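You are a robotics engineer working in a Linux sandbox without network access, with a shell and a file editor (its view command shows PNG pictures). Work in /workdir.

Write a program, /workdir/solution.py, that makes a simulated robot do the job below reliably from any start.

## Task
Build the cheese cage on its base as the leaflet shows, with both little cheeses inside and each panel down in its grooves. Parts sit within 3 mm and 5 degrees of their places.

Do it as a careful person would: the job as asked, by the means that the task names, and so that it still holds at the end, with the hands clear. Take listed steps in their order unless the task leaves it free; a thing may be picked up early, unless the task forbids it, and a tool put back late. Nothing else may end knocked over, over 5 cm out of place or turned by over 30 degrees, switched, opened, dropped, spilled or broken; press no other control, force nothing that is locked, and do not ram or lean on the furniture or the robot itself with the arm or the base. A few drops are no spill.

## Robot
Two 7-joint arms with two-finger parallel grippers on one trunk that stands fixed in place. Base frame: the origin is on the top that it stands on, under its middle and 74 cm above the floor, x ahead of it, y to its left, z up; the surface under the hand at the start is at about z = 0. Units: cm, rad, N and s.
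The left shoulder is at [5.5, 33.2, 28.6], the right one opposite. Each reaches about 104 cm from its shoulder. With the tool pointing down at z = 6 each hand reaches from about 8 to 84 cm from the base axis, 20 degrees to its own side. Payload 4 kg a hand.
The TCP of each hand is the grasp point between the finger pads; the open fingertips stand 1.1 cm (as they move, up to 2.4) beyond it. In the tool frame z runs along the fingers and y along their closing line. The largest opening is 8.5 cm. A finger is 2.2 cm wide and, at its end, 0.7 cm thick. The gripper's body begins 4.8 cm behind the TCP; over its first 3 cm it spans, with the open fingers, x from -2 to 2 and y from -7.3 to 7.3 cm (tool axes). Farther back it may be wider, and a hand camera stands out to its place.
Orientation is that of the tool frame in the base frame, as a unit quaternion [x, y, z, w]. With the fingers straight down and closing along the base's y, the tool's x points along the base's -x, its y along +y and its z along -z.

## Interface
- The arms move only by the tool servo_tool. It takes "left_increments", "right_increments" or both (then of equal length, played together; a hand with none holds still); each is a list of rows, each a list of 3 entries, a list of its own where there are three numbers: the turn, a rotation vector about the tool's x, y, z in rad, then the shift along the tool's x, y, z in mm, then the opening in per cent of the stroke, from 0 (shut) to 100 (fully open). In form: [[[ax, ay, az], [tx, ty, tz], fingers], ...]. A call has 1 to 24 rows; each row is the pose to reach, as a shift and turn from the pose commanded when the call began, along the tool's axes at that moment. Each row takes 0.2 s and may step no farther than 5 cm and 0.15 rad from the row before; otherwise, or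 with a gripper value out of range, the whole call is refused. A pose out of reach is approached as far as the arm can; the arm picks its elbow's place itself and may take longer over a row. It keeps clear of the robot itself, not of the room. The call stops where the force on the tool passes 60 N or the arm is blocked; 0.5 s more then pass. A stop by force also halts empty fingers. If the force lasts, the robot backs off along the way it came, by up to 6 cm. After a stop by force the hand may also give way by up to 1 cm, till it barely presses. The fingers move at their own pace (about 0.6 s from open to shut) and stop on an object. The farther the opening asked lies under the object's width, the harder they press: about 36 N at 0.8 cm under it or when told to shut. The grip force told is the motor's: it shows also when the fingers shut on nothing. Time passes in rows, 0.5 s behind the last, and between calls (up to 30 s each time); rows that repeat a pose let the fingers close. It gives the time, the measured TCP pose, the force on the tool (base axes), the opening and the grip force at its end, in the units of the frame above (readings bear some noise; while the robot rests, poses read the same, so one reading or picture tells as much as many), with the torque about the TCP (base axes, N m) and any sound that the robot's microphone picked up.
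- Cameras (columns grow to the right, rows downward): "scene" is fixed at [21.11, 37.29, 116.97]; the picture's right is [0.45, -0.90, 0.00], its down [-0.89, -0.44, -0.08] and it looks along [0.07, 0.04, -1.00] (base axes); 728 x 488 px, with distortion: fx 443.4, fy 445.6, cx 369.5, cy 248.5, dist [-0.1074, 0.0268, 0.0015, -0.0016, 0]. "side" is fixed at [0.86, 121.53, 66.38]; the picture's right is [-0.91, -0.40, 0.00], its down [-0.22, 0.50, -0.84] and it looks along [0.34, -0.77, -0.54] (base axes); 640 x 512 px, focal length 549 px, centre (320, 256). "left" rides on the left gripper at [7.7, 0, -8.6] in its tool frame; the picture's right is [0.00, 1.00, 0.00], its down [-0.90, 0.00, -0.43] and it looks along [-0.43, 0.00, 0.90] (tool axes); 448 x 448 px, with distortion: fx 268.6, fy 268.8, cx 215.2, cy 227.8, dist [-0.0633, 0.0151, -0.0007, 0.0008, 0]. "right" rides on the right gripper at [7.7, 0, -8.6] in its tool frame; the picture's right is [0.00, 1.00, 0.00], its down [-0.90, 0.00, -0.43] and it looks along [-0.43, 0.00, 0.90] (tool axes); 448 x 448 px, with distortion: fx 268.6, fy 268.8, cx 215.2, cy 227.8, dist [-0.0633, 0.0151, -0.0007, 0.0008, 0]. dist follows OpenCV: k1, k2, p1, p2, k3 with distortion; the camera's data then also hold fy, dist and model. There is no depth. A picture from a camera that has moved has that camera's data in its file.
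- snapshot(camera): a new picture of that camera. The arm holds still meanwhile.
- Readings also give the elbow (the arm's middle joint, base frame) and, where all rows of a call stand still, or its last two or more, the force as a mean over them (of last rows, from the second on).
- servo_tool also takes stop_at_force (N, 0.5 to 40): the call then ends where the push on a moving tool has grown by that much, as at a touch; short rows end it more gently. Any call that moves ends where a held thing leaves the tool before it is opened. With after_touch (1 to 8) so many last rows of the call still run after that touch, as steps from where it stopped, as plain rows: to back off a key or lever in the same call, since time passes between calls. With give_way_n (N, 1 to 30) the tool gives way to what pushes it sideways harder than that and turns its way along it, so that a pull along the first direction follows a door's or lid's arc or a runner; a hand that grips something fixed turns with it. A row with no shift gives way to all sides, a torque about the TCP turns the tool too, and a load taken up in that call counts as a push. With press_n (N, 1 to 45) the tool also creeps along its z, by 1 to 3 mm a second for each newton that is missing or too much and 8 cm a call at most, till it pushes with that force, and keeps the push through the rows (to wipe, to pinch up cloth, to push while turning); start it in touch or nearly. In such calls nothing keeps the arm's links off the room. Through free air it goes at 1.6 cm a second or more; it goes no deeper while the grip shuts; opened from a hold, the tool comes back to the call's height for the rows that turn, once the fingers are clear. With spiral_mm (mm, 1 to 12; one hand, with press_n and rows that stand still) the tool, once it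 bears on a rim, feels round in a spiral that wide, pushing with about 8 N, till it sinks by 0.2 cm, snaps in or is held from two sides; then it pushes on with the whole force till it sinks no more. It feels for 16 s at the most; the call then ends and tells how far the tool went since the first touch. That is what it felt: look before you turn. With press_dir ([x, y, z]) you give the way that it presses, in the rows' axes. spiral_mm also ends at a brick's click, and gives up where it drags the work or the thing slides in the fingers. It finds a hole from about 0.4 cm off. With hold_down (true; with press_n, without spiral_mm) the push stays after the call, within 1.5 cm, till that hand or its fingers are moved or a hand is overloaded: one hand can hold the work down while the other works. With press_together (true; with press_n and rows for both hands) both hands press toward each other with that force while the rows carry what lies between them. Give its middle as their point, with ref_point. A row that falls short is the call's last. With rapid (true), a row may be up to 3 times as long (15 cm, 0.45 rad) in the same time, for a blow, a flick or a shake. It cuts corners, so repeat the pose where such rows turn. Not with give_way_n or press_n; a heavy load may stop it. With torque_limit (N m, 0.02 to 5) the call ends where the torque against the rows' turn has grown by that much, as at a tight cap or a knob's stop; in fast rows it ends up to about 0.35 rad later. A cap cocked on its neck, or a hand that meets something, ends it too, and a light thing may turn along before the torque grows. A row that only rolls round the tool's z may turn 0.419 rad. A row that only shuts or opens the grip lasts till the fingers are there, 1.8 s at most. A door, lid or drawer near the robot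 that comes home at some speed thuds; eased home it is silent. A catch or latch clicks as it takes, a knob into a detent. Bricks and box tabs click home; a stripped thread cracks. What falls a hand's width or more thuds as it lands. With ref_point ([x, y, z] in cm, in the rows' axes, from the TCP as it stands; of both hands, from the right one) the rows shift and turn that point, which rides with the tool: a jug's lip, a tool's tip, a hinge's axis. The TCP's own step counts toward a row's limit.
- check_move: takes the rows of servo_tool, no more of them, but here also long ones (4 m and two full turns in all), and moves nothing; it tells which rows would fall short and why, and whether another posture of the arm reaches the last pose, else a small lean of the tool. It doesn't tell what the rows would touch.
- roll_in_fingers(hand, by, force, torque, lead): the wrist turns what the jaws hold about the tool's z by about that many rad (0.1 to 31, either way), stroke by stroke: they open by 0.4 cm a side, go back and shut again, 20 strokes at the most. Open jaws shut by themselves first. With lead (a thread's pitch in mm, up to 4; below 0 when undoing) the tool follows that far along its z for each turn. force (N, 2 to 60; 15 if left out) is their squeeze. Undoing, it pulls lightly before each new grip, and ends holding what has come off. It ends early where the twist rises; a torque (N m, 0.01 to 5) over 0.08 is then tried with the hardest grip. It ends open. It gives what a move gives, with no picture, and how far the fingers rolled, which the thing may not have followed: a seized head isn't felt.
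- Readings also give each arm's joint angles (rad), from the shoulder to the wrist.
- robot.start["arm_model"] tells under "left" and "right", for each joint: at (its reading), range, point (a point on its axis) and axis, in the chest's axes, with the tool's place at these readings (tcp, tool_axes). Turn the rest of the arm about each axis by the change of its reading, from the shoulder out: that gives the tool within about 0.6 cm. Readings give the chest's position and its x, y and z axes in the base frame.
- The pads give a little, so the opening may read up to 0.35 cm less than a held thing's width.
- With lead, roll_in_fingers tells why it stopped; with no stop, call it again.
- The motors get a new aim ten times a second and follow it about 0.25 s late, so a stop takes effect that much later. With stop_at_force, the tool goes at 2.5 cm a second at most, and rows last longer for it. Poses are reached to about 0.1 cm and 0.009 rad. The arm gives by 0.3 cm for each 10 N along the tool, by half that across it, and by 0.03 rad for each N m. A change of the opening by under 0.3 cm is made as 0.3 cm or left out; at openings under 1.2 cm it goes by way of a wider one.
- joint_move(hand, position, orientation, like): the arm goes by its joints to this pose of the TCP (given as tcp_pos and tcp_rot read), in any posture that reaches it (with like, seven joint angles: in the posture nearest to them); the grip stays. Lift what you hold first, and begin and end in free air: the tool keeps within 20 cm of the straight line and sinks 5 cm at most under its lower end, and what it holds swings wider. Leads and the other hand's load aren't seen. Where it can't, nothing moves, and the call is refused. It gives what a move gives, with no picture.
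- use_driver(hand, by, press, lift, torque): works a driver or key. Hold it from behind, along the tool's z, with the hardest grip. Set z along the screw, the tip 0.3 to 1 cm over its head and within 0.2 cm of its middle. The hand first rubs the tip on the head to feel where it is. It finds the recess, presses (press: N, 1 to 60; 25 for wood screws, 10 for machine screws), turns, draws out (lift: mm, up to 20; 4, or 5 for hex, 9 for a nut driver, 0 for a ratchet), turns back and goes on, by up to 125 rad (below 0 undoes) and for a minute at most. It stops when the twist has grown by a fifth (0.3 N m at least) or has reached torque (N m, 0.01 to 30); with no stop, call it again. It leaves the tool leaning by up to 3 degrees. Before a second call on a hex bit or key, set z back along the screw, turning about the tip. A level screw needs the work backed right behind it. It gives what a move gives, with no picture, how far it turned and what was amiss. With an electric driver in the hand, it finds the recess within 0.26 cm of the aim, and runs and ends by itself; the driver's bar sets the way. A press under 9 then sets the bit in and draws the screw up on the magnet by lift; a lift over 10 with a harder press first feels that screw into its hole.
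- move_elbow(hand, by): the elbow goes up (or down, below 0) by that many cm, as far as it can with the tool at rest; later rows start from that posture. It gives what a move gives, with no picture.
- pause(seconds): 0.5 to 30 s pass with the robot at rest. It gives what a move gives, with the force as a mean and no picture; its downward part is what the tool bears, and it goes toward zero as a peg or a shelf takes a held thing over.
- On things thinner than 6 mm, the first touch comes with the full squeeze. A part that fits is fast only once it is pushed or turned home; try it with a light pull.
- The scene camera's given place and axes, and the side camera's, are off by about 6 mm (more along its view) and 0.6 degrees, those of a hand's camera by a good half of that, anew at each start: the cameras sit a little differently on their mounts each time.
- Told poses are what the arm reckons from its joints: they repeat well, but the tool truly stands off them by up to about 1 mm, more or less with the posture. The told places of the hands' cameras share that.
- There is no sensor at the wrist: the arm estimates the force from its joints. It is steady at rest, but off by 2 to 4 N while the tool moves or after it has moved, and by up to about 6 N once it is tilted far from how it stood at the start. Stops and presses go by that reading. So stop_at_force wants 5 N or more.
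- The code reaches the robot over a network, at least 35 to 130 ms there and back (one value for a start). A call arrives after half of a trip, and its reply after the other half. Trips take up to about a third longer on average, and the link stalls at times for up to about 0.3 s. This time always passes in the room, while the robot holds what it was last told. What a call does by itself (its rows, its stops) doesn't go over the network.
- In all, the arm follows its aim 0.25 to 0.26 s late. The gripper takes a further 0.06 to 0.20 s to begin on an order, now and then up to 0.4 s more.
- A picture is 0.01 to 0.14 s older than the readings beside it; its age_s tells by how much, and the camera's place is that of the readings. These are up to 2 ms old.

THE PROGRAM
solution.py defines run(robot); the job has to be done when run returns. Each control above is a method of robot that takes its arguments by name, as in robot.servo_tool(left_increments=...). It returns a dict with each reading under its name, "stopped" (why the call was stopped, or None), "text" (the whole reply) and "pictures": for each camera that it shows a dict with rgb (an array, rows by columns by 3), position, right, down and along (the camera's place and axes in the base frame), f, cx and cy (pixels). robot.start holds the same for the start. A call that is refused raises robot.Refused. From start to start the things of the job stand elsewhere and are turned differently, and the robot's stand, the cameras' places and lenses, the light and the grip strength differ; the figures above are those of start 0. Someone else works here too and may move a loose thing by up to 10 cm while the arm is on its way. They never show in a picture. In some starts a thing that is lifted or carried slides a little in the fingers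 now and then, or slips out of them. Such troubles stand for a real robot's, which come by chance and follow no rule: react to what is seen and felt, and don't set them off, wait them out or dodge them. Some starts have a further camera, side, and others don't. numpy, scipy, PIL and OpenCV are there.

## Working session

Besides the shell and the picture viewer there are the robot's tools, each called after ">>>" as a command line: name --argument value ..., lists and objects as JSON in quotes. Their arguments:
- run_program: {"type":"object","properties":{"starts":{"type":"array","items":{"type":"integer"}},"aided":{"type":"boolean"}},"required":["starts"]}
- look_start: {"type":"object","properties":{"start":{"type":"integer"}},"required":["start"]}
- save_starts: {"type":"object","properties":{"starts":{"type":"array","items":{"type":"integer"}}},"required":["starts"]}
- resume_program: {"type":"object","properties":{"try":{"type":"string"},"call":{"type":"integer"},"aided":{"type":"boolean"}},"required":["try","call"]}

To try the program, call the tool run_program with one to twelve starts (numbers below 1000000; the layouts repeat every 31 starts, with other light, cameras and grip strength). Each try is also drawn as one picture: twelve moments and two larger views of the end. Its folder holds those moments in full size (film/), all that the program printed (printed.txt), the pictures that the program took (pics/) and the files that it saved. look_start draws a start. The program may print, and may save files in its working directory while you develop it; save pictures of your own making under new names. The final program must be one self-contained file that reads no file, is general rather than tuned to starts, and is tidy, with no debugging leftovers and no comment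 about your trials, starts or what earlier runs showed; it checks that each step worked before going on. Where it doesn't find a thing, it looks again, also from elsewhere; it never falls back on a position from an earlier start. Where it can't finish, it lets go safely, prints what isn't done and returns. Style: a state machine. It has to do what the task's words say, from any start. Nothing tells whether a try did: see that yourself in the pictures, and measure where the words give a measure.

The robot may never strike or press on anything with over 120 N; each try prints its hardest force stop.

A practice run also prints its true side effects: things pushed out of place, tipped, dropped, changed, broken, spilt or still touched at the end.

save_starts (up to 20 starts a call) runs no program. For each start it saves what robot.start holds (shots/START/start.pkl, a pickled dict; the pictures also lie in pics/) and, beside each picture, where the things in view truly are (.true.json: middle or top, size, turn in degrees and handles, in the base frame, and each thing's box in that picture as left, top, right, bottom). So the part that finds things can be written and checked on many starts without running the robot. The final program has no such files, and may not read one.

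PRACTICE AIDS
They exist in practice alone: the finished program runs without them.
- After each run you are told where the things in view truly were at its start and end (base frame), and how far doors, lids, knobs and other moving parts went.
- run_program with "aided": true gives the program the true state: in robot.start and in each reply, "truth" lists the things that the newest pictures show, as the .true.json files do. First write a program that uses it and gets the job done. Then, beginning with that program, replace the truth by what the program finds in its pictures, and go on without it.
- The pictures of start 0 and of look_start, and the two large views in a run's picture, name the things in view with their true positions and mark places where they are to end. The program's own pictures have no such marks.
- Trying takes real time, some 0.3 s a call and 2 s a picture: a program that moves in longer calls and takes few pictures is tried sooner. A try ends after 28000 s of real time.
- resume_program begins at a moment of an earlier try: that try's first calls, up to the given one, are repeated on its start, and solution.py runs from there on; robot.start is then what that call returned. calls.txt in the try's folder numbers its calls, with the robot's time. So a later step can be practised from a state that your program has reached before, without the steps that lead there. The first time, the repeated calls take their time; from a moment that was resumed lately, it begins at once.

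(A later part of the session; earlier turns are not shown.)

```bash
cd /workdir/w; sed -n 420,810p src/70_job.py
```

```text
        if self.watcher is None:
            return 0
        part, base, view = self.plan.part, self.base, self.watcher.look()
        self.keep_hold()
        before, seated = part.local, base.local
        pairs = [(view, thing) for thing in group_of(base, self.things)]
        fit([(base, (0.2, 0.2, 0.2, 0.003, 0.003, 0.003))], pairs, self.things)
        view.carried, base.local = seated @ inverse(base.local) @ view.carried, seated
        search(view, [part], self.things, spread_out(x=(0.9, 0.3), z=(2.1, 0.3), turn_y=(0.6, 0.025)))
        share, count = agreement(fit([(part, (0.3, 0.03, 0.3, 0.002, 0.1, 0.002))], [(view, part)], self.things))
        moved = unscrew(inverse(before @ part.pivot) @ part.local @ part.pivot) * (share > 0.55 and count > 15)
        part.local = before @ part.pivot @ screw(moved * (1, 0, 1, 0, 1, 0)) @ inverse(part.pivot)
        log("  watch", (share, count), moved[[0, 1, 2, 4]], apart(part.shape, before, part.local))
        return apart(part.shape, before, part.local)

    def dismiss_watcher(self):
        watcher, self.watcher = self.watcher, None
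        if watcher:
            self.park(watcher)

    def goal(self, height):
        """The tool's pose that holds the part that high over its seat; a little aside after misses."""
        nudge = shift(*NUDGES[self.misses % len(NUDGES)], 0)
        return raised(self.base.pose @ self.plan.seat @ nudge, height) @ inverse(self.plan.part.local)

    def lower(self, height, step):
        """Goes straight down to that height over the seat. Tells whether nothing was in the way."""
        drop = self.hand.aim[2, 3] - self.goal(height)[2, 3]
        return self.hand.slide(raised(self.hand.aim, -drop), step, stop_at_force=7)

    def let_go(self):
        """Opens the fingers and takes them up and away from the part."""
        hand, kind = self.hand, self.plan.kind
        hand.set_fingers(kind.putting[1])
        hand.slide(raised(hand.aim, kind.depth + 1), step=1)
        hand.opening = OPEN
        hand.slide(raised(hand.aim, 5))

    # -- states

    def survey(self):
        """Finds what is lost, checks that the rest is still in its place, and notes the clutter."""
        if self.hand is None:
            for hand in self.room.hands:
                self.rise(hand, 42)
        self.views, self.overviews = [], []
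        for outlooks in OUTLOOKS:
            chart = self.look_round(outlooks)
            for thing in [thing for thing in self.things if thing.carrier is None]:
                was = thing.local
                share = chart.match(thing, was, self.things)
                log("  still", thing.name, share, length(thing.local[:3, 3] - was[:3, 3]))
                if share < 0.55:
                    self.lose(thing)
                elif length(thing.local[:3, 3] - was[:3, 3]) < 1:
                    thing.local = was
            for group in sorted(self.lost, key=lambda group: FINDING_ORDER.index(group[0].shape)):
                if chart.find(group, self.things) or self.find_fallen(group[0], chart, outlooks is OUTLOOKS[-1]):
                    self.lost.remove(group)
                    self.things.extend(group)
            self.room.note_clutter(chart)
            if not self.lost:
                break
        self.first_views = self.first_views or self.views + self.overviews
        self.views, self.overviews = [], []
        if self.base not in self.things:
            raise Trouble("the base is not to be seen")
        return self.carry if self.hand and self.hand.load else self.choose

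    def choose(self):
        """Plans the next step of the leaflet: fallen parts first, and none that another place needs more."""
        kind = next((kind for kind in KINDS if self.free_places(kind)), None)
        if kind is None or self.troubles > PATIENCE:
            return self.finish
        if self.doubtful():
            return self.inspect
        parts = [part for part in self.things if part.shape is kind.shape and part not in self.filled.values()]
        plans = sorted(self.plans(kind, parts, parts), key=lambda plan: plan.cost)
        costs = np.full((len(parts), len(kind.places)), 100.0)
        for plan in plans[::-1]:
            costs[parts.index(plan.part), plan.place] = plan.cost

        def urgency(plan):
            rest = np.delete(np.delete(costs, parts.index(plan.part), 0), plan.place, 1)
            return 20 * (plan.part in self.fallen) - 2 * plan.cost - rest[linear_sum_assignment(rest)].sum()

        stuck = [part for part, row in zip(parts, costs) if row.min() == 100 and (part in self.fallen or not plans)]
        for part in stuck:
            if part.carrier is None and part not in self.fallen:
                self.fallen[part] = part.local
                self.inspected.pop(part, None)
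                return self.inspect
        ways = (self.detour(kind, part) or part in self.fallen and self.rescue(kind, part) for part in stuck)
        plan = next(filter(None, ways), max(plans, key=urgency, default=None))
        if plan is None:
            for part in set(stuck) & set(self.fallen):
                self.false_leads.append(part.middle)
                self.lose(part)
            raise Trouble(f"there is no way to put a {kind.name} in place")
        plan.part.place(plan.origin[1])
        log("  plan", plan.hand.side, kind.name, where(plan.part), "cost", plan.cost, "lean", math.pi - tilt_of(plan.grip), "DETOUR" * (plan.place is None), "DRAG" * (plan.pivot is None))
        self.plan, self.hand, self.misses = plan, plan.hand, 0
        self.park(self.room.other(plan.hand))
        if plan.pivot is None:
            return self.drag
        if self.gauged_by is not plan.hand and plan.place is not None:
            return self.gauge
        if kind.shape is CHEESE and self.inspected.get(plan.part) is not plan.hand:
            return self.inspect
        return self.approach

    def gauge(self):
        """Measures the base with the working hand, and checks the parts on it that are new or may have moved."""
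        base, hand = self.base, self.hand
        unsure = {place: part for place, part in self.filled.items() if part not in self.inspected and not hand.load}
        view = self.view_of(hand, [base, *unsure.values()][:2], base.middle + 3 * Z, ALL_ROUND, (24, 28, 32))
        if view is None:
            raise Trouble("the base can't be seen from near by")
        base_share, count = follow_up(view, base, self.things, 1.2, 0.06)
        log("  gauged", (base_share, count))
        if count < 40 and hand.load:
            return self.put_back
        for place, part in unsure.items():
            seat = part.local
            turns = turn(Z, QUARTERS[:4 if part.shape is POST else 1])
            share, count = fit_best([view], part, self.things, seat @ turns, SEATED, favour=4)
            log("  seated", part.name, (share, count), apart(part.shape, seat, part.local))
            sure, near = (0.72, 0.11) if self.may_centre(part) else (0.5, 1)
            if count > 20 and (share < sure or apart(part.shape, seat, part.local) > near):
                del self.filled[place]
                part.hand_to(None)
                self.fallen[part], self.gauged_by = part.local, None
                return self.inspect
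            self.inspected[part] = hand
        if base_share < 0.6:
            self.lose(base)
            raise Trouble("the base is not where it was")
        self.gauged_by = hand
        return self.carry if hand.load else self.choose

    def inspect(self):
        """Finds from several sides how a cheese or a fallen part lies; the latter may also sit in a place."""
        doubtful, base = self.doubtful(), self.base
        part = doubtful or self.plan.part
        kind = kind_of(part)
        hands = sorted(self.room.hands, key=lambda hand: abs(length(hand.chain.shoulder - part.middle) - 50))
        tries = (self.near_views(hand, part, 3 if doubtful else 2) for hand in (hands if doubtful else [self.hand]))
        views = next(filter(None, tries), None)
        if views is None:
            raise Trouble(f"the {part.name} can't be seen from near by")
        if length(part.middle - base.middle) < 15:
            pairs = list(itertools.product(views, group_of(base, self.things)))
            fit([(base, (0.1, 0.1, 0, 0, 0, 0.01))], pairs, self.things)
            self.gauged_by = None
        likely, lead = self.likely_poses(part, 12), part.middle
        if not (kind.shape is CHEESE and lie_of_cheese(views, part, self.things) > 0.6
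                or lie_of_part(views, part, self.things, likely)):
            self.false_leads.append(lead)
            self.lose(part)
            raise Trouble(f"the {part.name} is not where it was")
        log("  lies", where(part))
        self.inspected[part], self.false_leads = self.hand, []
        if part in self.fallen:
            self.fallen[part] = part.local
        middle = shift(kind.shape.middle)
        for place in self.free_places(kind):
            for seat, flip in itertools.product(kind.seats(place), kind.flips):
                off = unscrew(inverse(base.pose @ seat @ middle) @ part.pose @ flip @ middle)
                if length(off[:3]) < 1 and length(off[3:]) < 0.2: log("  off", off, (base.pose[:3, :3] @ seat[:3, :3] @ off[:3]))
                if length(off[:3]) < (0.18 if self.may_centre(part) else 0.35) and length(off[3:]) < 0.2:
                    self.seat(kind, place, part, seat)
        return self.choose

    def drag(self):
        """Presses the shut fingers on a part that is hemmed in, and draws it along the table."""
        plan, hand, part = self.plan, self.hand, self.plan.part
        touch, way = part.pose @ plan.grip, plan.seat[:3, 3] - part.pose[:3, 3]
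        self.reach(np.array([raised(touch, 8), touch, shift(way) @ touch]))
        hand.set_fingers(0)
        if not hand.slide(raised(touch, 1.5), step=1, stop_at_force=10):
            raise Trouble(f"the fingers met something over the {plan.kind.name}")
        hand.slide(raised(touch, -1), step=0.2, stop_at_force=6)
        hand.slide(shift(way) @ hand.aim, step=0.5, press_n=10, press_dir=listed(-hand.aim[2, :3]))
        log("  dragged", way, hand.pose[:3, 3] - touch[:3, 3], hand.force, hand.stopped)
        hand.aim = hand.pose
        hand.slide(raised(hand.aim, 10), step=2)
        hand.set_fingers(OPEN)
        self.fallen[part] = part.local = shift(way / 2) @ part.local
        self.setbacks.append(plan)
        self.troubles += 1
        del self.inspected[part]
        return self.inspect if self.troubles <= PATIENCE else self.finish

    def approach(self):
        """Stands off the part and measures it."""
        self.hand.opening = OPEN
        self.reach(pick_run(self.plan.kind.shape, self.plan.part.pose, self.plan.grip))
        return self.choose if self.sight_part(1.5, 0.1, 1) > 1.0 else self.grasp

    def grasp(self):
        plan, hand, part, kind = self.plan, self.hand, self.plan.part, self.plan.kind
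        at = part.pose @ plan.grip
        hand.set_fingers(kind.taking[1])
        if not (hand.slide(at @ shift(0, 0, -kind.depth - 1.5), step=2) and hand.slide(at, step=0.5, stop_at_force=10)):
            raise Trouble(f"the fingers met something at the {kind.name}: {hand.stopped}")
        self.settle(at, np.zeros(3))
        if self.sight_part(0.6, 0.04, 6) > 0.5:
            hand.slide(at @ shift(0, 0, -kind.depth - 1.5), step=1)
            return self.choose
        hand.set_fingers(0)
        log("  shut", hand.width, hand.force, hand.stopped)
        if not self.holds():
            raise Trouble(f"the fingers missed the {kind.name}")
        plan.origin = (None, plan.seat) if plan.place is None else (part.carrier, part.local)
        off = unscrew(inverse(plan.pivot) @ plan.grip @ inverse(hand.pose) @ part.pose @ plan.pivot)
        part.carrier, part.pivot = hand, plan.pivot
        part.local = inverse(plan.grip) @ plan.pivot @ screw(off * (1, 0, 1, 0, 1, 0)) @ inverse(plan.pivot)
        return self.lift

    def lift(self):
        hand, part = self.hand, self.plan.part
        height = CARRY_HEIGHT - move(part.pose, part.shape.corners)[:, 2].min()
        if hand.slide(raised(hand.aim, 2.5), step=0.6):
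            hand.slide(raised(hand.aim, max(height - 2.5, 0)), step=2.5)
        log("  lifted", hand.width, hand.force, hand.stopped)
        self.sight_load(hand.look())
        return self.carry

    def carry(self):
        """Takes the part over a free place; over another than planned if that suits better as it is held now."""
        plan, hand, kind = self.plan, self.hand, self.plan.kind
        if plan.place is None:
            return self.put_back
        options = [(place, seat) for place in self.free_places(kind) for seat in kind.seats(place)]
        runs = place_run(kind, self.base.pose @ np.array([seat for _, seat in options]), inverse(plan.part.local))
        costs, _ = self.rate(hand, runs, kind.putting, [], touching=8)
        costs -= [4 * np.allclose(seat, plan.seat) for _, seat in options]
        if not np.isfinite(costs.min()):
            return self.put_back
        plan.place, plan.seat = options[costs.argmin()]
        self.reach(runs[costs.argmin()])
        self.keep_hold()
        return self.align

    def align(self):
        """Just over the place, measures the part in the fingers and the base under it."""
        plan, hand, part, kind, base = self.plan, self.hand, self.plan.part, self.plan.kind, self.base
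        for _ in range(3):
            hand.slide(self.goal(kind.engage + HOVER), step=1.5)
            view, before = hand.look(), base.local
            if self.watcher is None:
                self.sight_load(view)
            pairs = [(view, thing) for thing in group_of(base, self.things)]
            share, count = agreement(fit([(base, (0.1, 0.1, 0, 0, 0, 0.01))], pairs, self.things, (4, 3, 2)))
            if count > 40 and share < 0.65:
                base.local = before
                share, count = follow_up(view, base, self.things, 1.5, 0.1)
            log("  base", (share, count), unscrew(inverse(before) @ base.local)[[0, 1, 5]])
            if count > 40 and share < 0.45:
                self.lose(base)
                raise Trouble("the base is not where it was")
            if count <= 40:
                self.gauged_by = None
            if apart(BASE, before, base.local) > 2:
                self.dismiss_watcher()
                self.rise(hand, self.goal(CARRY_HEIGHT)[2, 3] - plan.seat[2, 3])
                return self.gauge
            if apart(kind.shape, self.goal(kind.engage + HOVER) @ part.local, part.pose) < 0.7:
                break
        hard_to_see = kind.engage > 2 or (self.misses and kind.shape is POST)
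        return self.witness if hard_to_see and self.watcher is None else self.engage

    def witness(self):
        """The other hand goes where it sees from the side how a tall part hangs over its place."""
        part, other = self.plan.part, self.room.other(self.hand)
        poses = facing(other, part.middle - 3 * Z, ALL_ROUND, np.arange(-1.0, 0.7, 0.2), (28, 36, 46, 58))
        sights = (poses @ other.mount.local)[:, :3, 3] - part.middle
        costs = 0.05 * length(sights) + 5 * (1 - np.abs(unit(sights) @ self.hand.pose[:3, 1]))
        posture = self.room.viewpoint(other, [part], poses, costs)
        if posture is not None:
            self.watcher = other
            other.travel(posture)
        return self.engage

    def engage(self):
        """Sets the part's foot just over its place, and a panel's corners into the grooves."""
        hand, part, kind = self.hand, self.plan.part, self.plan.kind
        self.watch()
        for _ in range(3):
            if not hand.slide(self.goal(kind.engage + 0.5), step=0.6, stop_at_force=7):
                return self.back_off
            self.settle(self.goal(kind.engage + 0.5), move(part.local, kind.shape.corners[:, 2].min() * Z))
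            if self.watch() < 0.1:
                break
        if kind.engage > 2:
            if not self.lower(kind.engage - 1, 0.12):
                return self.back_off
            if (self.watch() if self.watcher else self.sight_load(hand.look())) > 0.4:
                return self.back_off
        self.dismiss_watcher()
        return self.insert

    def insert(self):
        """Lowers the part gently until it rests. Fingers that rest on the block may leave a flat part higher."""
        kind = self.plan.kind
        if kind.engage < 2 or self.lower(0.4, 0.5):
            self.lower(-0.6, 0.11)
        log("  down", self.hand.pose[:3, 3] - self.goal(0)[:3, 3], self.hand.force, bool(self.hand.stopped), self.hand.width)
        self.keep_hold()
        allowed = 0.75 if kind.engage < 1 and self.misses else 0.3
        return self.release if self.hand.pose[2, 3] - self.goal(0)[2, 3] < allowed else self.back_off

    def back_off(self):
        """Takes up again a part that did not go down."""
        hand, kind = self.hand, self.plan.kind
        self.keep_hold()
        log("  missed at", hand.pose[2, 3] - self.goal(0)[2, 3])
        hand.slide(raised(hand.aim, self.goal(kind.engage + HOVER)[2, 3] - hand.aim[2, 3]), step=1)
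        self.misses += 1
        if self.misses >= len(NUDGES):
            return self.put_back
        return self.align if self.gauged_by or self.watcher or self.misses < 2 else self.gauge

    def release(self):
        plan = self.plan
        self.seat(plan.kind, plan.place, plan.part, plan.seat)
        self.inspected.pop(plan.part, None)
        self.let_go()
        self.troubles, self.setbacks = self.puts[plan.part], []
        for hand in self.room.hands:
            hand.barred = []
        self.puts[plan.part] += 1
        return self.gauge

    def put_back(self):
        """Sets the part down where it came from or where a detour has it, to be taken anew or left there."""
        plan, hand, part = self.plan, self.hand, self.plan.part
        self.dismiss_watcher()
        carrier, local = plan.origin
        down = (carrier.pose @ local if carrier else local) @ inverse(part.local)
        self.rise(hand, hand.pose[2, 3] + CARRY_HEIGHT - move(part.pose, part.shape.corners)[:, 2].min())
        self.reach(np.array([raised(down, hand.pose[2, 3] - down[2, 3]), down]))
        if hand.slide(raised(down, 3), step=1, stop_at_force=7):
            self.settle(raised(down, 3), part.local[:3, 3])
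            hand.slide(raised(hand.aim, -3.5), step=0.15, stop_at_force=7)
        part.carrier, part.local, part.pivot = carrier, local, np.eye(4)
        self.setbacks.append(plan)
        self.inspected.pop(part, None)
        self.troubles += 1
        if carrier is None:
            self.fallen[part] = local
        self.let_go()
        return self.choose

    def recover(self):
        """Gets the hand clear after a trouble, and finds again what is lost."""
        hand = self.hand
        if self.plan:
            self.setbacks.append(self.plan)
        if hand and hand.load and not self.holds():
            log("DROPPED", hand.load.name)
            self.fallen[hand.load] = hand.load.pose
            self.lose(hand.load)
            self.inspected, self.gauged_by = {}, None
        if hand and hand.load:
            self.rise(hand, hand.pose[2, 3] + CARRY_HEIGHT - move(hand.load.pose, hand.load.shape.corners)[:, 2].min())
        elif hand:
            hand.set_fingers(min(hand.width + 1, OPEN))
            hand.slide(hand.aim @ shift(0, 0, -4), step=1)
            self.rise(hand, 18)
            hand.set_fingers(OPEN)
        self.dismiss_watcher()
        if self.troubles > PATIENCE:
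            return self.put_back if hand and hand.load else self.finish
        return self.survey if self.lost else self.carry if hand and hand.load else self.choose

    def finish(self):
        for hand in sorted(self.room.hands, key=lambda hand: hand is not self.hand):
            self.park(hand)
        return self.report

    def report(self):
        missing = [kind.name for kind in KINDS for _ in self.free_places(kind)]
        print(f"Not in place: {', '.join(missing)}." if missing else "The cheese cage is built.")


def run(robot):
    Job(robot).run()
```

```bash
cd /workdir/w; cat src/60_hand.py; cat src/15_log.py; cat mk.py; cat dev.py; ls; for d in ../runs/*; do s=${d##*start}; if [ $((s%31)) = 27 ]; then echo $d; tail -2 $d/printed.txt; fi; done
```

```text
# ----------------------------------------------------------------------------- moving


class Trouble(Exception):
    """A step did not go as planned."""


def listed(vector):
    return [float(value) for value in vector]


class Hand:
    """One arm with its gripper and camera."""

    def __init__(self, robot, side, room):
        self.robot, self.side, self.room = robot, side, room
        self.chain = Chain(robot.start["arm_model"][side], robot.start["chest position"])
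        self.read(robot.start)
        self.aim, self.opening, self.barred = self.pose, self.width, []
        self.lens = robot.start["pictures"][side]
        self.mount = Mount(inverse(self.pose) @ told_pose(self.lens))

    @property
    def load(self):
        return next((thing for thing in self.room.things if thing.carrier is self), None)

    def read(self, reply):
        self.pose = shift(reply[f"{self.side}_tcp_pos"])
        self.pose[:3, :3] = Rotation.from_quat(reply[f"{self.side}_tcp_rot"]).as_matrix()
        self.angles = np.array(reply[f"{self.side}_joint angles"])
        self.width = float(np.clip(reply[f"{self.side}_width"], 0, OPEN))
        self.stopped = reply["stopped"]

    def gripper(self, pose):
        return Thing("gripper", hand_shape(round(self.width, 1)), pose)

    def look(self):
        picture = self.robot.snapshot(camera=self.side)["pictures"][self.side]
        robot = np.vstack([self.room.robot_balls(self), self.chain.column])
        return View(picture, self.pose, self.mount, [self.gripper(self.pose), Balls(robot)])

    def balls(self):
        """Balls that cover the arm and the gripper as they stand."""
        *links, tool = self.chain.balls(self.angles)
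        return np.vstack(links + [carry_balls(tool, hand_balls(self.width))])

    def follow(self, poses, **options):
        """Moves the tool through the poses, one row each. Tells whether it got to the end."""
        fingers = 100 * self.opening / OPEN
        for first in range(0, len(poses), 24):
            batch = poses[first:first + 24]
            steps = [unscrew(inverse(self.aim) @ pose) for pose in batch]
            rows = [[listed(step[3:]), listed(10 * step[:3]), fingers] for step in steps]
            self.read(self.robot.servo_tool(**{f"{self.side}_increments": rows}, **options))
            off = unscrew(inverse(self.pose) @ batch[-1])
            if self.stopped or length(off[:3]) > 0.8 or length(off[3:]) > 0.06:
                self.aim = self.pose
                return False
            self.aim = batch[-1]
        return True

    def line(self, goal, step=3.0):
        """Poses along the straight way to the goal."""
        motion = unscrew(inverse(self.aim) @ goal)
        count = max(1, math.ceil(length(motion[:3]) / step), math.ceil(length(motion[3:]) / 0.1))
        return [self.aim @ screw(motion * (k + 1) / count) for k in range(count)]

    def slide(self, goal, step=3.0, **options):
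        return self.follow(self.line(goal, step), **options)

    def set_fingers(self, opening):
        self.opening = opening
        self.follow([self.aim, self.aim])

    def swing(self, angles, halvings=3):
        """Goes to a posture by the joints, in shorter legs if the robot refuses. Tells whether it got there."""
        goal = self.chain.forward(angles)[2]
        try:
            self.read(self.robot.joint_move(
                hand=self.side, position=listed(goal[:3, 3]),
                orientation=listed(Rotation.from_matrix(goal[:3, :3]).as_quat()), like=listed(angles)))
        except self.robot.Refused:
            return halvings > 0 and all(self.swing(leg, halvings - 1) for leg in ((self.angles + angles) / 2, angles))
        self.aim = self.pose if self.stopped else goal
        if self.stopped:
            raise Trouble(f"the {self.side} arm {self.stopped}")
        return True

    def travel(self, angles):
        """Goes to a posture along a way that is clear. A posture that it can't get to is noted as barred."""
        postures, _ = self.room.route(self, angles)
        if not (postures and all(self.swing(posture) for posture in postures)):
            self.barred.append(angles)
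            raise Trouble(f"the {self.side} arm has no clear way")


class Room:
    """All that is known to stand about, and the planning of moves that keep clear of it."""

    def __init__(self, robot):
        self.robot, self.things, self.scene_mount = robot, [], Mount(told_pose(robot.start["pictures"]["scene"]))
        self.hands = [Hand(robot, side, self) for side in ("left", "right")]
        self.clutter = Relief(np.zeros(FIELD.shape[:2]))
        self.unseen = Relief(np.full(FIELD.shape[:2], TALLEST))

    def overview(self):
        picture = self.robot.snapshot(camera="scene")["pictures"]["scene"]
        robot = np.vstack([MAST] + [np.vstack([hand.chain.column, hand.balls()]) for hand in self.hands])
        return View(picture, np.eye(4), self.scene_mount, [Balls(robot)])

    def note_clutter(self, chart):
        """Takes from the chart what stands on the table besides the known things, and where the table ends."""
        known = covered(self.things, 2.5) | (np.min([length(FIELD - foot[:2]) for foot in self.feet()], axis=0) < 9)
        self.clutter = Relief(chart.heights(chart.table & ~known))
        self.unseen = Relief(TALLEST * ~(chart.table | known))

    def space(self, points, ignore=()):
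        """Each point's distance from all that stands about and the table's edge; and its room for a hand."""
        balls = np.insert(points, 3, 0, axis=-1)
        feet = np.min([length(points - foot) for foot in self.feet()], axis=0)
        gaps = np.min([self.clutter.gaps(balls), self.unseen.gaps(balls), feet - FOOT_RADIUS]
                      + [thing.distance(points) for thing in self.things if thing not in ignore], axis=0)
        return gaps, np.minimum(gaps, feet - 14)

    def free_spots(self, near, count=3):
        """Spots on the table with room round them, not far from that point."""
        spots = field_at(1)[::4, ::4].reshape(-1, 3)
        _, room = self.space(spots)
        merits = room.clip(0, 13) - 0.06 * length(spots - near)
        for _ in range(count):
            best = merits.argmax()
            if room[best] > 7:
                yield spots[best] * (1, 1, 0)
            merits[length(spots - spots[best]) < 18] = -np.inf

    def ways_out(self, part):
        """Shifts along the table that take a part against nothing, and the room that each of them gains."""
        shifts = move(turn(Z, ALL_ROUND), np.outer((3, 6, 10), X)).reshape(-1, 1, 3)
        swept = move(part.pose, part.shape.points[::3]) + np.linspace(0, 1, 8)[:, None, None, None] * shifts
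        gaps, room = (values.min(-1) for values in self.space(swept, [part]))
        gains = room[-1].clip(max=8) - room[0] - 0.1 * length(shifts[:, 0])
        free = (gaps > gaps[0].clip(max=0.5) - 0.3).all(0)
        return shifts[free, 0], gains[free]

    def feet(self):
        return [np.zeros(3)] + [hand.chain.shoulder * (1, 1, 0) for hand in self.hands]

    def gaps(self, balls, ignore=()):
        """Each ball's distance from the table and from the things that no hand holds."""
        gaps = np.minimum(balls[..., 2] - balls[..., 3], 5.0)
        for thing in self.things:
            if thing.carrier in self.hands or thing in ignore:
                continue
            near = length(balls[..., :3] - thing.middle) - balls[..., 3] < thing.shape.radius + 3
            near &= balls[..., 2] - balls[..., 3] < move(thing.pose, thing.shape.corners)[:, 2].max() + 3
            if near.any():
                gaps[near] = np.minimum(gaps[near], thing.distance(balls[near][:, :3]) - balls[near][:, 3])
        return gaps

    def robot_balls(self, hand, aside=False):
        """The mast and the other arm; only its column if that arm may be moved aside."""
        other = self.other(hand)
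        return np.vstack([MAST, other.chain.column] + ([] if aside else [other.balls()]))

    def other(self, hand):
        return self.hands[hand is self.hands[0]]

    def arm_gaps(self, hand, angles, tool_balls, aside=False):
        """The least gaps that postures leave: to the robot (and, for the links, to the things),
        to the clutter, and to what lies beyond the table."""
        upper, fore, wrist, tool = hand.chain.balls(angles)
        tool_balls = carry_balls(tool, tool_balls)
        links = np.concatenate([upper, fore, wrist], -2)
        far_end, all_balls = np.concatenate([wrist, tool_balls], -2), np.concatenate([links, tool_balls], -2)
        known = np.min([self.gaps(links).min(-1), ball_gap(far_end, hand.chain.column), ball_gap(tool_balls, upper),
                        ball_gap(all_balls, self.robot_balls(hand, aside))], axis=0)
        return np.stack([known, self.clutter.gaps(all_balls).min(-1), self.unseen.gaps(all_balls).min(-1)], -1)

    def crowding(self, poses, balls, ignore=()):
        """The cost of the tool's nearness to things, for each of the poses; inf where it would touch."""
        placed = carry_balls(poses, balls)
        feet = np.min([length(placed[..., :2] - foot[:2]) for foot in self.feet()], axis=0)
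        gaps = np.minimum(self.gaps(placed, ignore), feet - balls[:, 3] - FOOT_RADIUS)
        cost = (np.maximum(np.minimum(0.6 + 0.6 * balls[:, 3], 2.5) - gaps, 0) ** 2).sum(-1)
        return np.where((gaps > 0.25 * balls[:, 3] - 0.12).all(-1), 0.3 * cost, np.inf)

    def postures(self, hand, runs, width=OPEN, aside=False):
        """The best postures for runs of poses that are gone through in one go, and their costs."""
        angles = np.swapaxes(hand.chain.solve(runs), 1, 2)
        cost = hand.chain.strain(angles).max(-1)
        cost[np.abs(np.diff(angles, axis=2)).max((2, 3), initial=0) > 1.2] = np.inf
        for barred in hand.barred:
            cost += 8 * (np.abs(angles - barred)[..., :4].max(-1).min(-1) < 0.35)
        balls = hand_balls(width)
        balls = balls[balls[:, 3] > 1]
        order = np.argsort(cost, axis=1)
        rows = np.arange(len(runs))
        best, best_cost = order[:, 0].copy(), np.full(len(runs), np.inf)
        for twist in order.T:
            todo = rows[cost[rows, twist] < best_cost]
            for part in np.array_split(todo, 1 + len(todo) // 200) if len(todo) else ():
                gaps = self.arm_gaps(hand, angles[part, twist[part]], balls, aside).min(1)
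                nearness = np.maximum((3.5, 2.5, 0) - gaps, 0) ** (2, 2, 1) @ (0.4, 0.25, 0.08)
                total = np.where(gaps[:, 0] > 1, cost[part, twist[part]] + nearness, np.inf)
                better = total < best_cost[part]
                best[part[better]], best_cost[part[better]] = twist[part[better]], total[better]
        return angles[rows, best], best_cost

    def tool_balls(self, hand):
        balls, load = hand_balls(hand.width), hand.load
        return balls if load is None else np.vstack([balls, carry_balls(load.local, load_balls(load.shape))])

    def route(self, hand, goal):
        """Postures between which the joints can move straight, raised only as far as is needed, and their cost."""
        start, balls = hand.angles, self.tool_balls(hand)

        def gaps(angles):
            least = self.arm_gaps(hand, angles, balls)
            least[:, 0] = np.minimum(least[:, 0], self.gaps(carry_balls(hand.chain.forward(angles)[2], balls)).min(-1))
            return least

        def raised(share, lift):
            angles = start + share * (goal - start)
            return angles + lift * (tucked(angles[0], angles[6]) - angles)

        def between(a, b):
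            return np.linspace(a, b, 3 + int(np.abs(b - a).max() / 0.06))

        ends = gaps(np.array([start, goal]))
        ways = [[]] + [[raised(share, lift) for share in shares] for lift in (0.12, 0.25, 0.4, 0.6, 0.8, 1)
                       for shares in ((0.5,), (0.2,), (0.8,), (0,), (1,), (0.15, 0.85), (0, 1))]
        best, best_cost = [], np.inf
        for way in ways:
            stops = [start] + way + [goal]
            path = np.vstack([between(a, b) for a, b in zip(stops, stops[1:])])
            from_ends = np.abs(path[:, None] - [start, goal]).max(-1)
            wanted, left = np.minimum(2.2, (ends - 0.3 + 3 * from_ends[..., None]).min(1)), gaps(path)
            cost = np.maximum(wanted - left, 0).max(0) @ (2, 1, 0.3)
            if (left[:, 0] >= np.minimum(wanted[:, 0], 0.7)).all() and cost < best_cost - 0.1:
                best, best_cost = stops, cost
                if cost < 0.1:
                    break
        return [leg for a, b in zip(best, best[1:]) for leg in self.legs(hand, a, b)], best_cost

    def legs(self, hand, start, goal):
        """Halves a joint move until the tool stays near the straight line and hardly sinks."""
        places = hand.chain.forward(np.linspace(start, goal, 11))[2][:, :3, 3]
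        stray = length(places - np.linspace(places[0], places[-1], 11)).max()
        if stray < 12 and places[:, 2].min() > min(places[0, 2], places[-1, 2]) - 3:
            return [goal]
        middle = (start + goal) / 2
        return self.legs(hand, start, middle) + self.legs(hand, middle, goal)

    def viewpoint(self, hand, subjects, poses, costs=0.0):
        """The posture, for one of the poses, that shows the subjects well and is easy to get to; or None."""
        angles, cost = self.postures(hand, poses[:, None], hand.width)
        angles, eyes = angles[:, 0], (poses @ hand.mount.local)[:, :3, 3]
        cost = cost + costs + self.crowding(poses, self.tool_balls(hand) + (0, 0, 0, 1.2))
        cost += 0.25 * np.abs(angles - hand.angles).max(-1)
        cost += 1.2 * np.maximum(-self.clutter.gaps(rod_balls(eyes, subjects[-1].middle, 3, 16)[:, :13]).min(-1), 0)
        points = np.vstack([move(thing.pose, thing.shape.points) for thing in subjects])
        points = points[points[:, 2] > 0.2]
        points = points[::1 + len(points) // 150]
        resting = [thing for thing in self.things if thing.carrier not in self.hands]
        best, best_cost = None, np.inf
        for k in np.argsort(cost)[:80]:
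            if cost[k] >= best_cost:
                break
            blockers = [hand.gripper(poses[k]), Balls(self.robot_balls(hand))]
            if hand.load:
                blockers.append(Thing("load", hand.load.shape, poses[k] @ hand.load.local))
            sight = Sight(hand.lens, poses[k], hand.mount, blockers)
            in_front = np.all([thing.hit(sight.eye, points, -0.02) > 0.9995 for thing in subjects], axis=0)
            total = cost[k] + 8 * (1 - sight.shows(points[in_front], resting, border=12).mean())
            if total < best_cost:
                total += self.route(hand, angles[k])[1]
            if total < best_cost:
                best, best_cost = angles[k], total
        log("  viewpoint", best_cost)
        return best


def tucked(azimuth, roll):
    """The posture with the upper arm upright and the tool held high, pointing down."""
    return np.array([azimuth, 0, 0, 1.45, 0, math.pi - 1.45, roll])


def facing(hand, target, yaws, pitches, distances):
    """Tool poses from which the hand's camera looks at the target, for all of the choices given."""
    yaw, pitch, distance = (grid.ravel() for grid in np.meshgrid(yaws, pitches, distances))
    camera = hand.mount.local
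    aimed = camera[:3, 3] + np.outer(distance, unit(camera[:3, 2] - 0.16 * camera[:3, 1]))
    return shift(target) @ turn(Z, yaw) @ POINT_DOWN @ turn(Y, pitch) @ shift(-aimed)



def log(*args):
    print(*[("%.2f" % a if isinstance(a, (float, np.floating)) else "(%.2f %d)" % a if isinstance(a, tuple) else a) for a in args])


def yaw_of(pose):
    return math.atan2(pose[1, 0], pose[0, 0])


def where(thing):
    return "%s %.0f t%.0f" % (thing.middle.round(2), math.degrees(yaw_of(thing.pose)), math.degrees(tilt_of(thing.pose)))


np.set_printoptions(precision=2, suppress=True, linewidth=170)
from dev import *
open('/workdir/solution.py','w').write(source()+open('exp4.py').read()+'\n'+'\n'.join(sys.argv[1:])+'\n')
"""offline helpers"""
import sys,glob,json,pickle,os,types,numpy as np,cv2,math
sys.path.insert(0,'/workdir/w')
from mont import mont,load
from tr import truth
np.set_printoptions(precision=3,suppress=True,linewidth=170)
def source(pat='[0-8]*.py'): return ''.join(open(f).read() for f in sorted(glob.glob('/workdir/w/src/'+pat)))
def module():
    t='/workdir/w/cc%d.tmp'%os.getpid(); f=open(t,'w'); f.write(source()); f.close(); os.replace(t,'/workdir/w/cc.py'); import cc; return cc
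def true_things(C,T):
    S={'cheese cage base':(C.BASE,1.55),'grooved post':(C.POST,4.15),'draining block':(C.BLOCK,.9),'little cheese':(C.CHEESE,1.05),'long gauze panel':(C.LONG_PANEL,4.95),'short gauze panel':(C.SHORT_PANEL,4.95),'cage roof':(C.ROOF,2.65),'post holder':(C.POST_HOLDER,1.2),'panel holder':(C.PANEL_HOLDER,1.1)}
    out=[]
    for t in T:
        if t['name'] in S:
            s,z=S[t['name']]; c=t['centre']; out.append(C.Thing(t['name'],s,C.standing(c[0],c[1],math.radians(t['yaw']),(c[2]-z if c[2]-z>.3 else 0))))
    return out
def layout_truth(s):
    """truth of a layout, gathered over all saved starts with it"""
    out=[]
    for d in glob.glob('/workdir/shots/*'):
        k=int(os.path.basename(d))
        if k%31==s%31:
            for t in truth(k):
                if not any(o['name']==t['name'] and np.linalg.norm(np.subtract(o['centre'],t['centre']))<1 for o in out): out.append(t)
    for holder,kids,z in (('post holder','grooved post',1.2),('panel holder','gauze panel',1.1)):
        k=[t for t in out if kids in t['name']]
        if not any(t['name']==holder for t in out) and len(k)==4:
            c=np.mean([t['centre'] for t in k],0); out.append(dict(name=holder,centre=[c[0],c[1],z],yaw=k[0]['yaw'],tilt=0))
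    return out
def surveys():
    return sorted(glob.glob('/workdir/runs/01[01]_start*/out.pkl'),key=lambda p:int(p.split('start')[1].split('/')[0]))
def survey_truth(d):
    out=[]
    for s in d['shots']:
        for t in s['truth'] or []:
            if not any(o['name']==t['name'] and np.linalg.norm(np.subtract(o['centre'],t['centre']))<1 for o in out): out.append(t)
    for holder,kids,z in (('post holder','grooved post',1.2),('panel holder','gauze panel',1.1)):
        k=[t for t in out if kids in t['name']]
        if not any(t['name']==holder for t in out) and len(k)==4:
            c=np.mean([t['centre'] for t in k],0); out.append(dict(name=holder,centre=[c[0],c[1],z],yaw=k[0]['yaw'],tilt=0))
    return out
def survey_views(C,d,cams=('scene','left','right')):
    mounts=dict(mounts_of(C,d),scene=C.Mount(C.told_pose(d['start']['pictures']['scene']))); V=[]
    chains=[C.Chain(d['start']['arm_model'][h],d['start']['chest position']) for h in ('left','right')]
    for s in d['shots']:
        if s['cam'] not in cams: continue
        k={'left':0,'right':1}.get(s['cam'])
        bl=[] if k is None else [C.Thing('g',C.hand_shape(8.5),s['poses'][k])]
        balls=[C.MAST]
        for j,ch in enumerate(chains):
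            *links,tool=ch.balls(s['angles'][j]); balls+=links+[ch.column]+([] if j==k else [C.carry_balls(tool,C.hand_balls(8.5))])
        bl.append(C.Balls(np.vstack(balls)))
        v=C.View(s['pic'],np.eye(4) if k is None else s['poses'][k],mounts[s['cam']],bl); v.cam=s['cam']; v.shot=s; V.append(v)
    for c,m in mounts.items():
        vs=[v for v in V if v.cam==c]
        if vs: m.learn_hue(vs)
    return V,mounts
def shots(run):
    return pickle.load(open(f'/workdir/runs/{run}/out.pkl','rb'))
def NAMES(C): return {'cheese cage base': C.BASE, 'grooved post': C.POST, 'draining block': C.BLOCK, 'little cheese': C.CHEESE, 'long gauze panel': C.LONG_PANEL, 'short gauze panel': C.SHORT_PANEL, 'cage roof': C.ROOF, 'post holder': C.POST_HOLDER, 'panel holder': C.PANEL_HOLDER}
def mounts_of(C,d):
    """finger-calibrated mounts of a recorded run"""
    if 'M' not in d:
        d['M']={}
        for k,cam in enumerate(('left','right')):
            st=d['start']; p=C.shift(st[cam+'_tcp_pos']); p[:3,:3]=C.Rotation.from_quat(st[cam+'_tcp_rot']).as_matrix()
            m=C.Mount(np.linalg.inv(p)@C.told_pose(st['pictures'][cam])); m.first=m.local
            V=[C.View(s['pic'],s['poses'][k],m,[C.Thing('g',C.hand_shape(8.5),s['poses'][k])]) for s in d['shots'] if s['cam']==cam][:6]
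            if V: m.share=C.find_seat(V); m.learn_hue(V)
            d['M'][cam]=m
    return d['M']
def replay(C,d,n):
    """view and believed things at the snapshot with call number >= n"""
    s=next(s for s in d['shots'] if s['n']>=n and s['cam']!='scene'); k={'left':0,'right':1}.get(s['cam'])
    v=C.View(s['pic'],s['poses'][k],mounts_of(C,d)[s['cam']],[C.Thing('g',C.hand_shape(round(s['width'][k],1)),s['poses'][k])]); v.shot=s; v.tool=s['poses'][k]; v.width=s['width'][k]
    T=[]
    for name,kind,pose,held in s['things']:
        t=C.Thing(name,NAMES(C)[kind],pose); t.held=held; t.kind=kind; T.append(t)
    return v,T
def true_of(v,t):
    c=[o for o in v.shot['truth'] or [] if o['name']==t.kind]
    return min(c,key=lambda o:np.linalg.norm(t.middle-o['centre'])) if c else None
class FakeRobot:
    class Refused(Exception): pass
    def __init__(self,d): self.start=d['start']
def job_at(C,d,n):
    """a Job with the beliefs of the snapshot at call >= n (no clutter)"""
    job=C.Job(FakeRobot(d)); v,T=replay(C,d,n); s=v.shot; job.lost=[]
    for k,h in enumerate(job.room.hands):
        h.pose=h.aim=s['poses'][k]; h.angles=s['angles'][k]; h.width=h.opening=s['width'][k]; h.mount=mounts_of(C,d)[h.side]
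    job.room.things=T; job.base=next(t for t in T if t.shape is C.BASE); job.hand=job.room.hands[s['cam']=='right']
    for t in T:
        if t.held: t.hand_to(min(job.room.hands,key=lambda h:np.linalg.norm(h.pose[:3,3]-t.middle)))
    job.room.unseen=job.room.clutter
    return job,v
def state_at(C,run,n):
    """the pickled job of a run at the last state entry with call <= n; (state name, job, data)"""
    import io
    d=shots(run); n=max(k for k in d['states'] if k<=n); name,data=d['states'][n]
    CONST={**{('shape',k):s for k,s in NAMES(C).items()},**{('kind',k.name):k for k in C.KINDS}}
    class U(pickle.Unpickler):
        def persistent_load(self,k): return getattr(C,k[1]) if k[0]=='class' else FakeRobot(d) if k[0]=='robot' else d['big'][k[1]] if k[0]=='big' else CONST[tuple(k)]
    job=U(io.BytesIO(data)).load()
    for k,v in vars(C.Job(FakeRobot(d))).items(): vars(job).setdefault(k,v)
    for h in job.room.hands: vars(h).setdefault('barred',[])
    return name,job,d
__pycache__
a.png
audit.py
b.png
bake.py
cases.py
cases2.py
cc.py
cheese.pkl
cheese2.pkl
chz.py
col.py
dev.py
dims.py
e.py
e1.py
e2.py
e3.py
e4.py
ed.py
ends.py
exp1.py
exp2.py
exp3.py
exp4.py
exp5.py
exp6.py
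exp_common.py
expc.py
final_v5.py
final_v6.py
final_v7.py
fing.pkl
fing2.pkl
fing3.pkl
hook1.txt
hook2.txt
inside.py
kin.py
lg.sh
lib0.py
lint.py
m0.png
m1.png
m2.png
m3.png
m4.png
mem.txt
mk.py
mkexp.py
mkfinal.py
mkx.py
mont.py
o1.txt
o2.txt
o_new.txt
o_old.txt
pp.py
rect.py
show.py
src
src_v1
src_v2
src_v3
src_v4
src_v5
src_v6
src_v7
sweep.py
t1.py
t10.py
t11.py
t12.py
t13.py
t14.py
t15.py
t16.py
t17.py
t18.py
t19.py
t2.py
t20.py
t21.py
t22.py
t23.py
t24.py
t25.py
t26.py
t27.py
t28.py
t29.py
t3.py
t30.py
t31.py
t32.py
t33.py
t34.py
t35.py
t36.py
t37.py
t38.py
t39.py
t4.py
t40.py
t41.py
t5.py
t50.py
t51.py
t52.py
t53.py
t54.py
t55.py
t56.py
t57.py
t58.py
t59.py
t6.py
t60.py
t61.py
t62.py
t63.py
t63b.py
t64.py
t65.py
t66.py
t7.py
t8.py
t9.py
tr.py
undef.py
vs.py
x1.py
../runs/011_start120
../runs/026_start151
placed 3 misses 0 cpu 146 | !! call 156 joint_move the held thing left the tool (injected) | carry: the right arm the held thing left the tool (injected) | DROPPED post | ?? call 165 grooved post [10.3, 40.4, 1.3] -111.0 90 err [ -9.38 -12.73  -5.24] | approach: a post is not in its holder | ?? call 241 grooved post [19.4, 54.2, 6.8] -67.0 12 err [ 2.   -4.54  0.26] | !! call 318 joint_move the held thing left the tool (injected) | carry: the left arm the held thing left the tool (injected) | DROPPED post | ?? call 324 gro
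../runs/027_start151
placed 9 misses 56 cpu 213 | !! call 165 joint_move the held thing left the tool (injected) | carry: the left arm the held thing left the tool (injected) | DROPPED post | ?? call 170 grooved post [32.1, 58.2, 1.3] -175.0 90 err [10.03 10.54 -5.24] | !! call 258 joint_move the held thing left the tool (injected) | carry: the left arm the held thing left the tool (injected) | DROPPED post | ?? call 264 grooved post [32.6, 44.8, 5.9] -175.0 0 err [10.51 -2.94 -0.64] | !! call 346 joint_move the held thing left the tool (inject
../runs/034_start213
placed 12 misses 2 cpu 128 | !! call 91 joint_move the held thing left the tool (injected) | carry: the left arm the held thing left the tool (injected) | DROPPED cheese | ?? call 98 little cheese [28.4, 18.2, 2.3] -161.0 129 err [-4.82 35.05  1.25] | !! call 291 servo_tool the held thing left the tool (injected) | lift: the post has left the fingers | DROPPED post | !! call 571 servo_tool stopped in row 6 (left hand): the held thing left the tool; the comman | lift: the roof has left the fingers | DROPPED roof | The cheese
../runs/041_start306
The cheese cage is built.
../runs/052_start337
choose: there is no way to put a cheese in place
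Not in place: cheese, post, post, post, post, long panel, long panel, short panel, short panel, roof.
```

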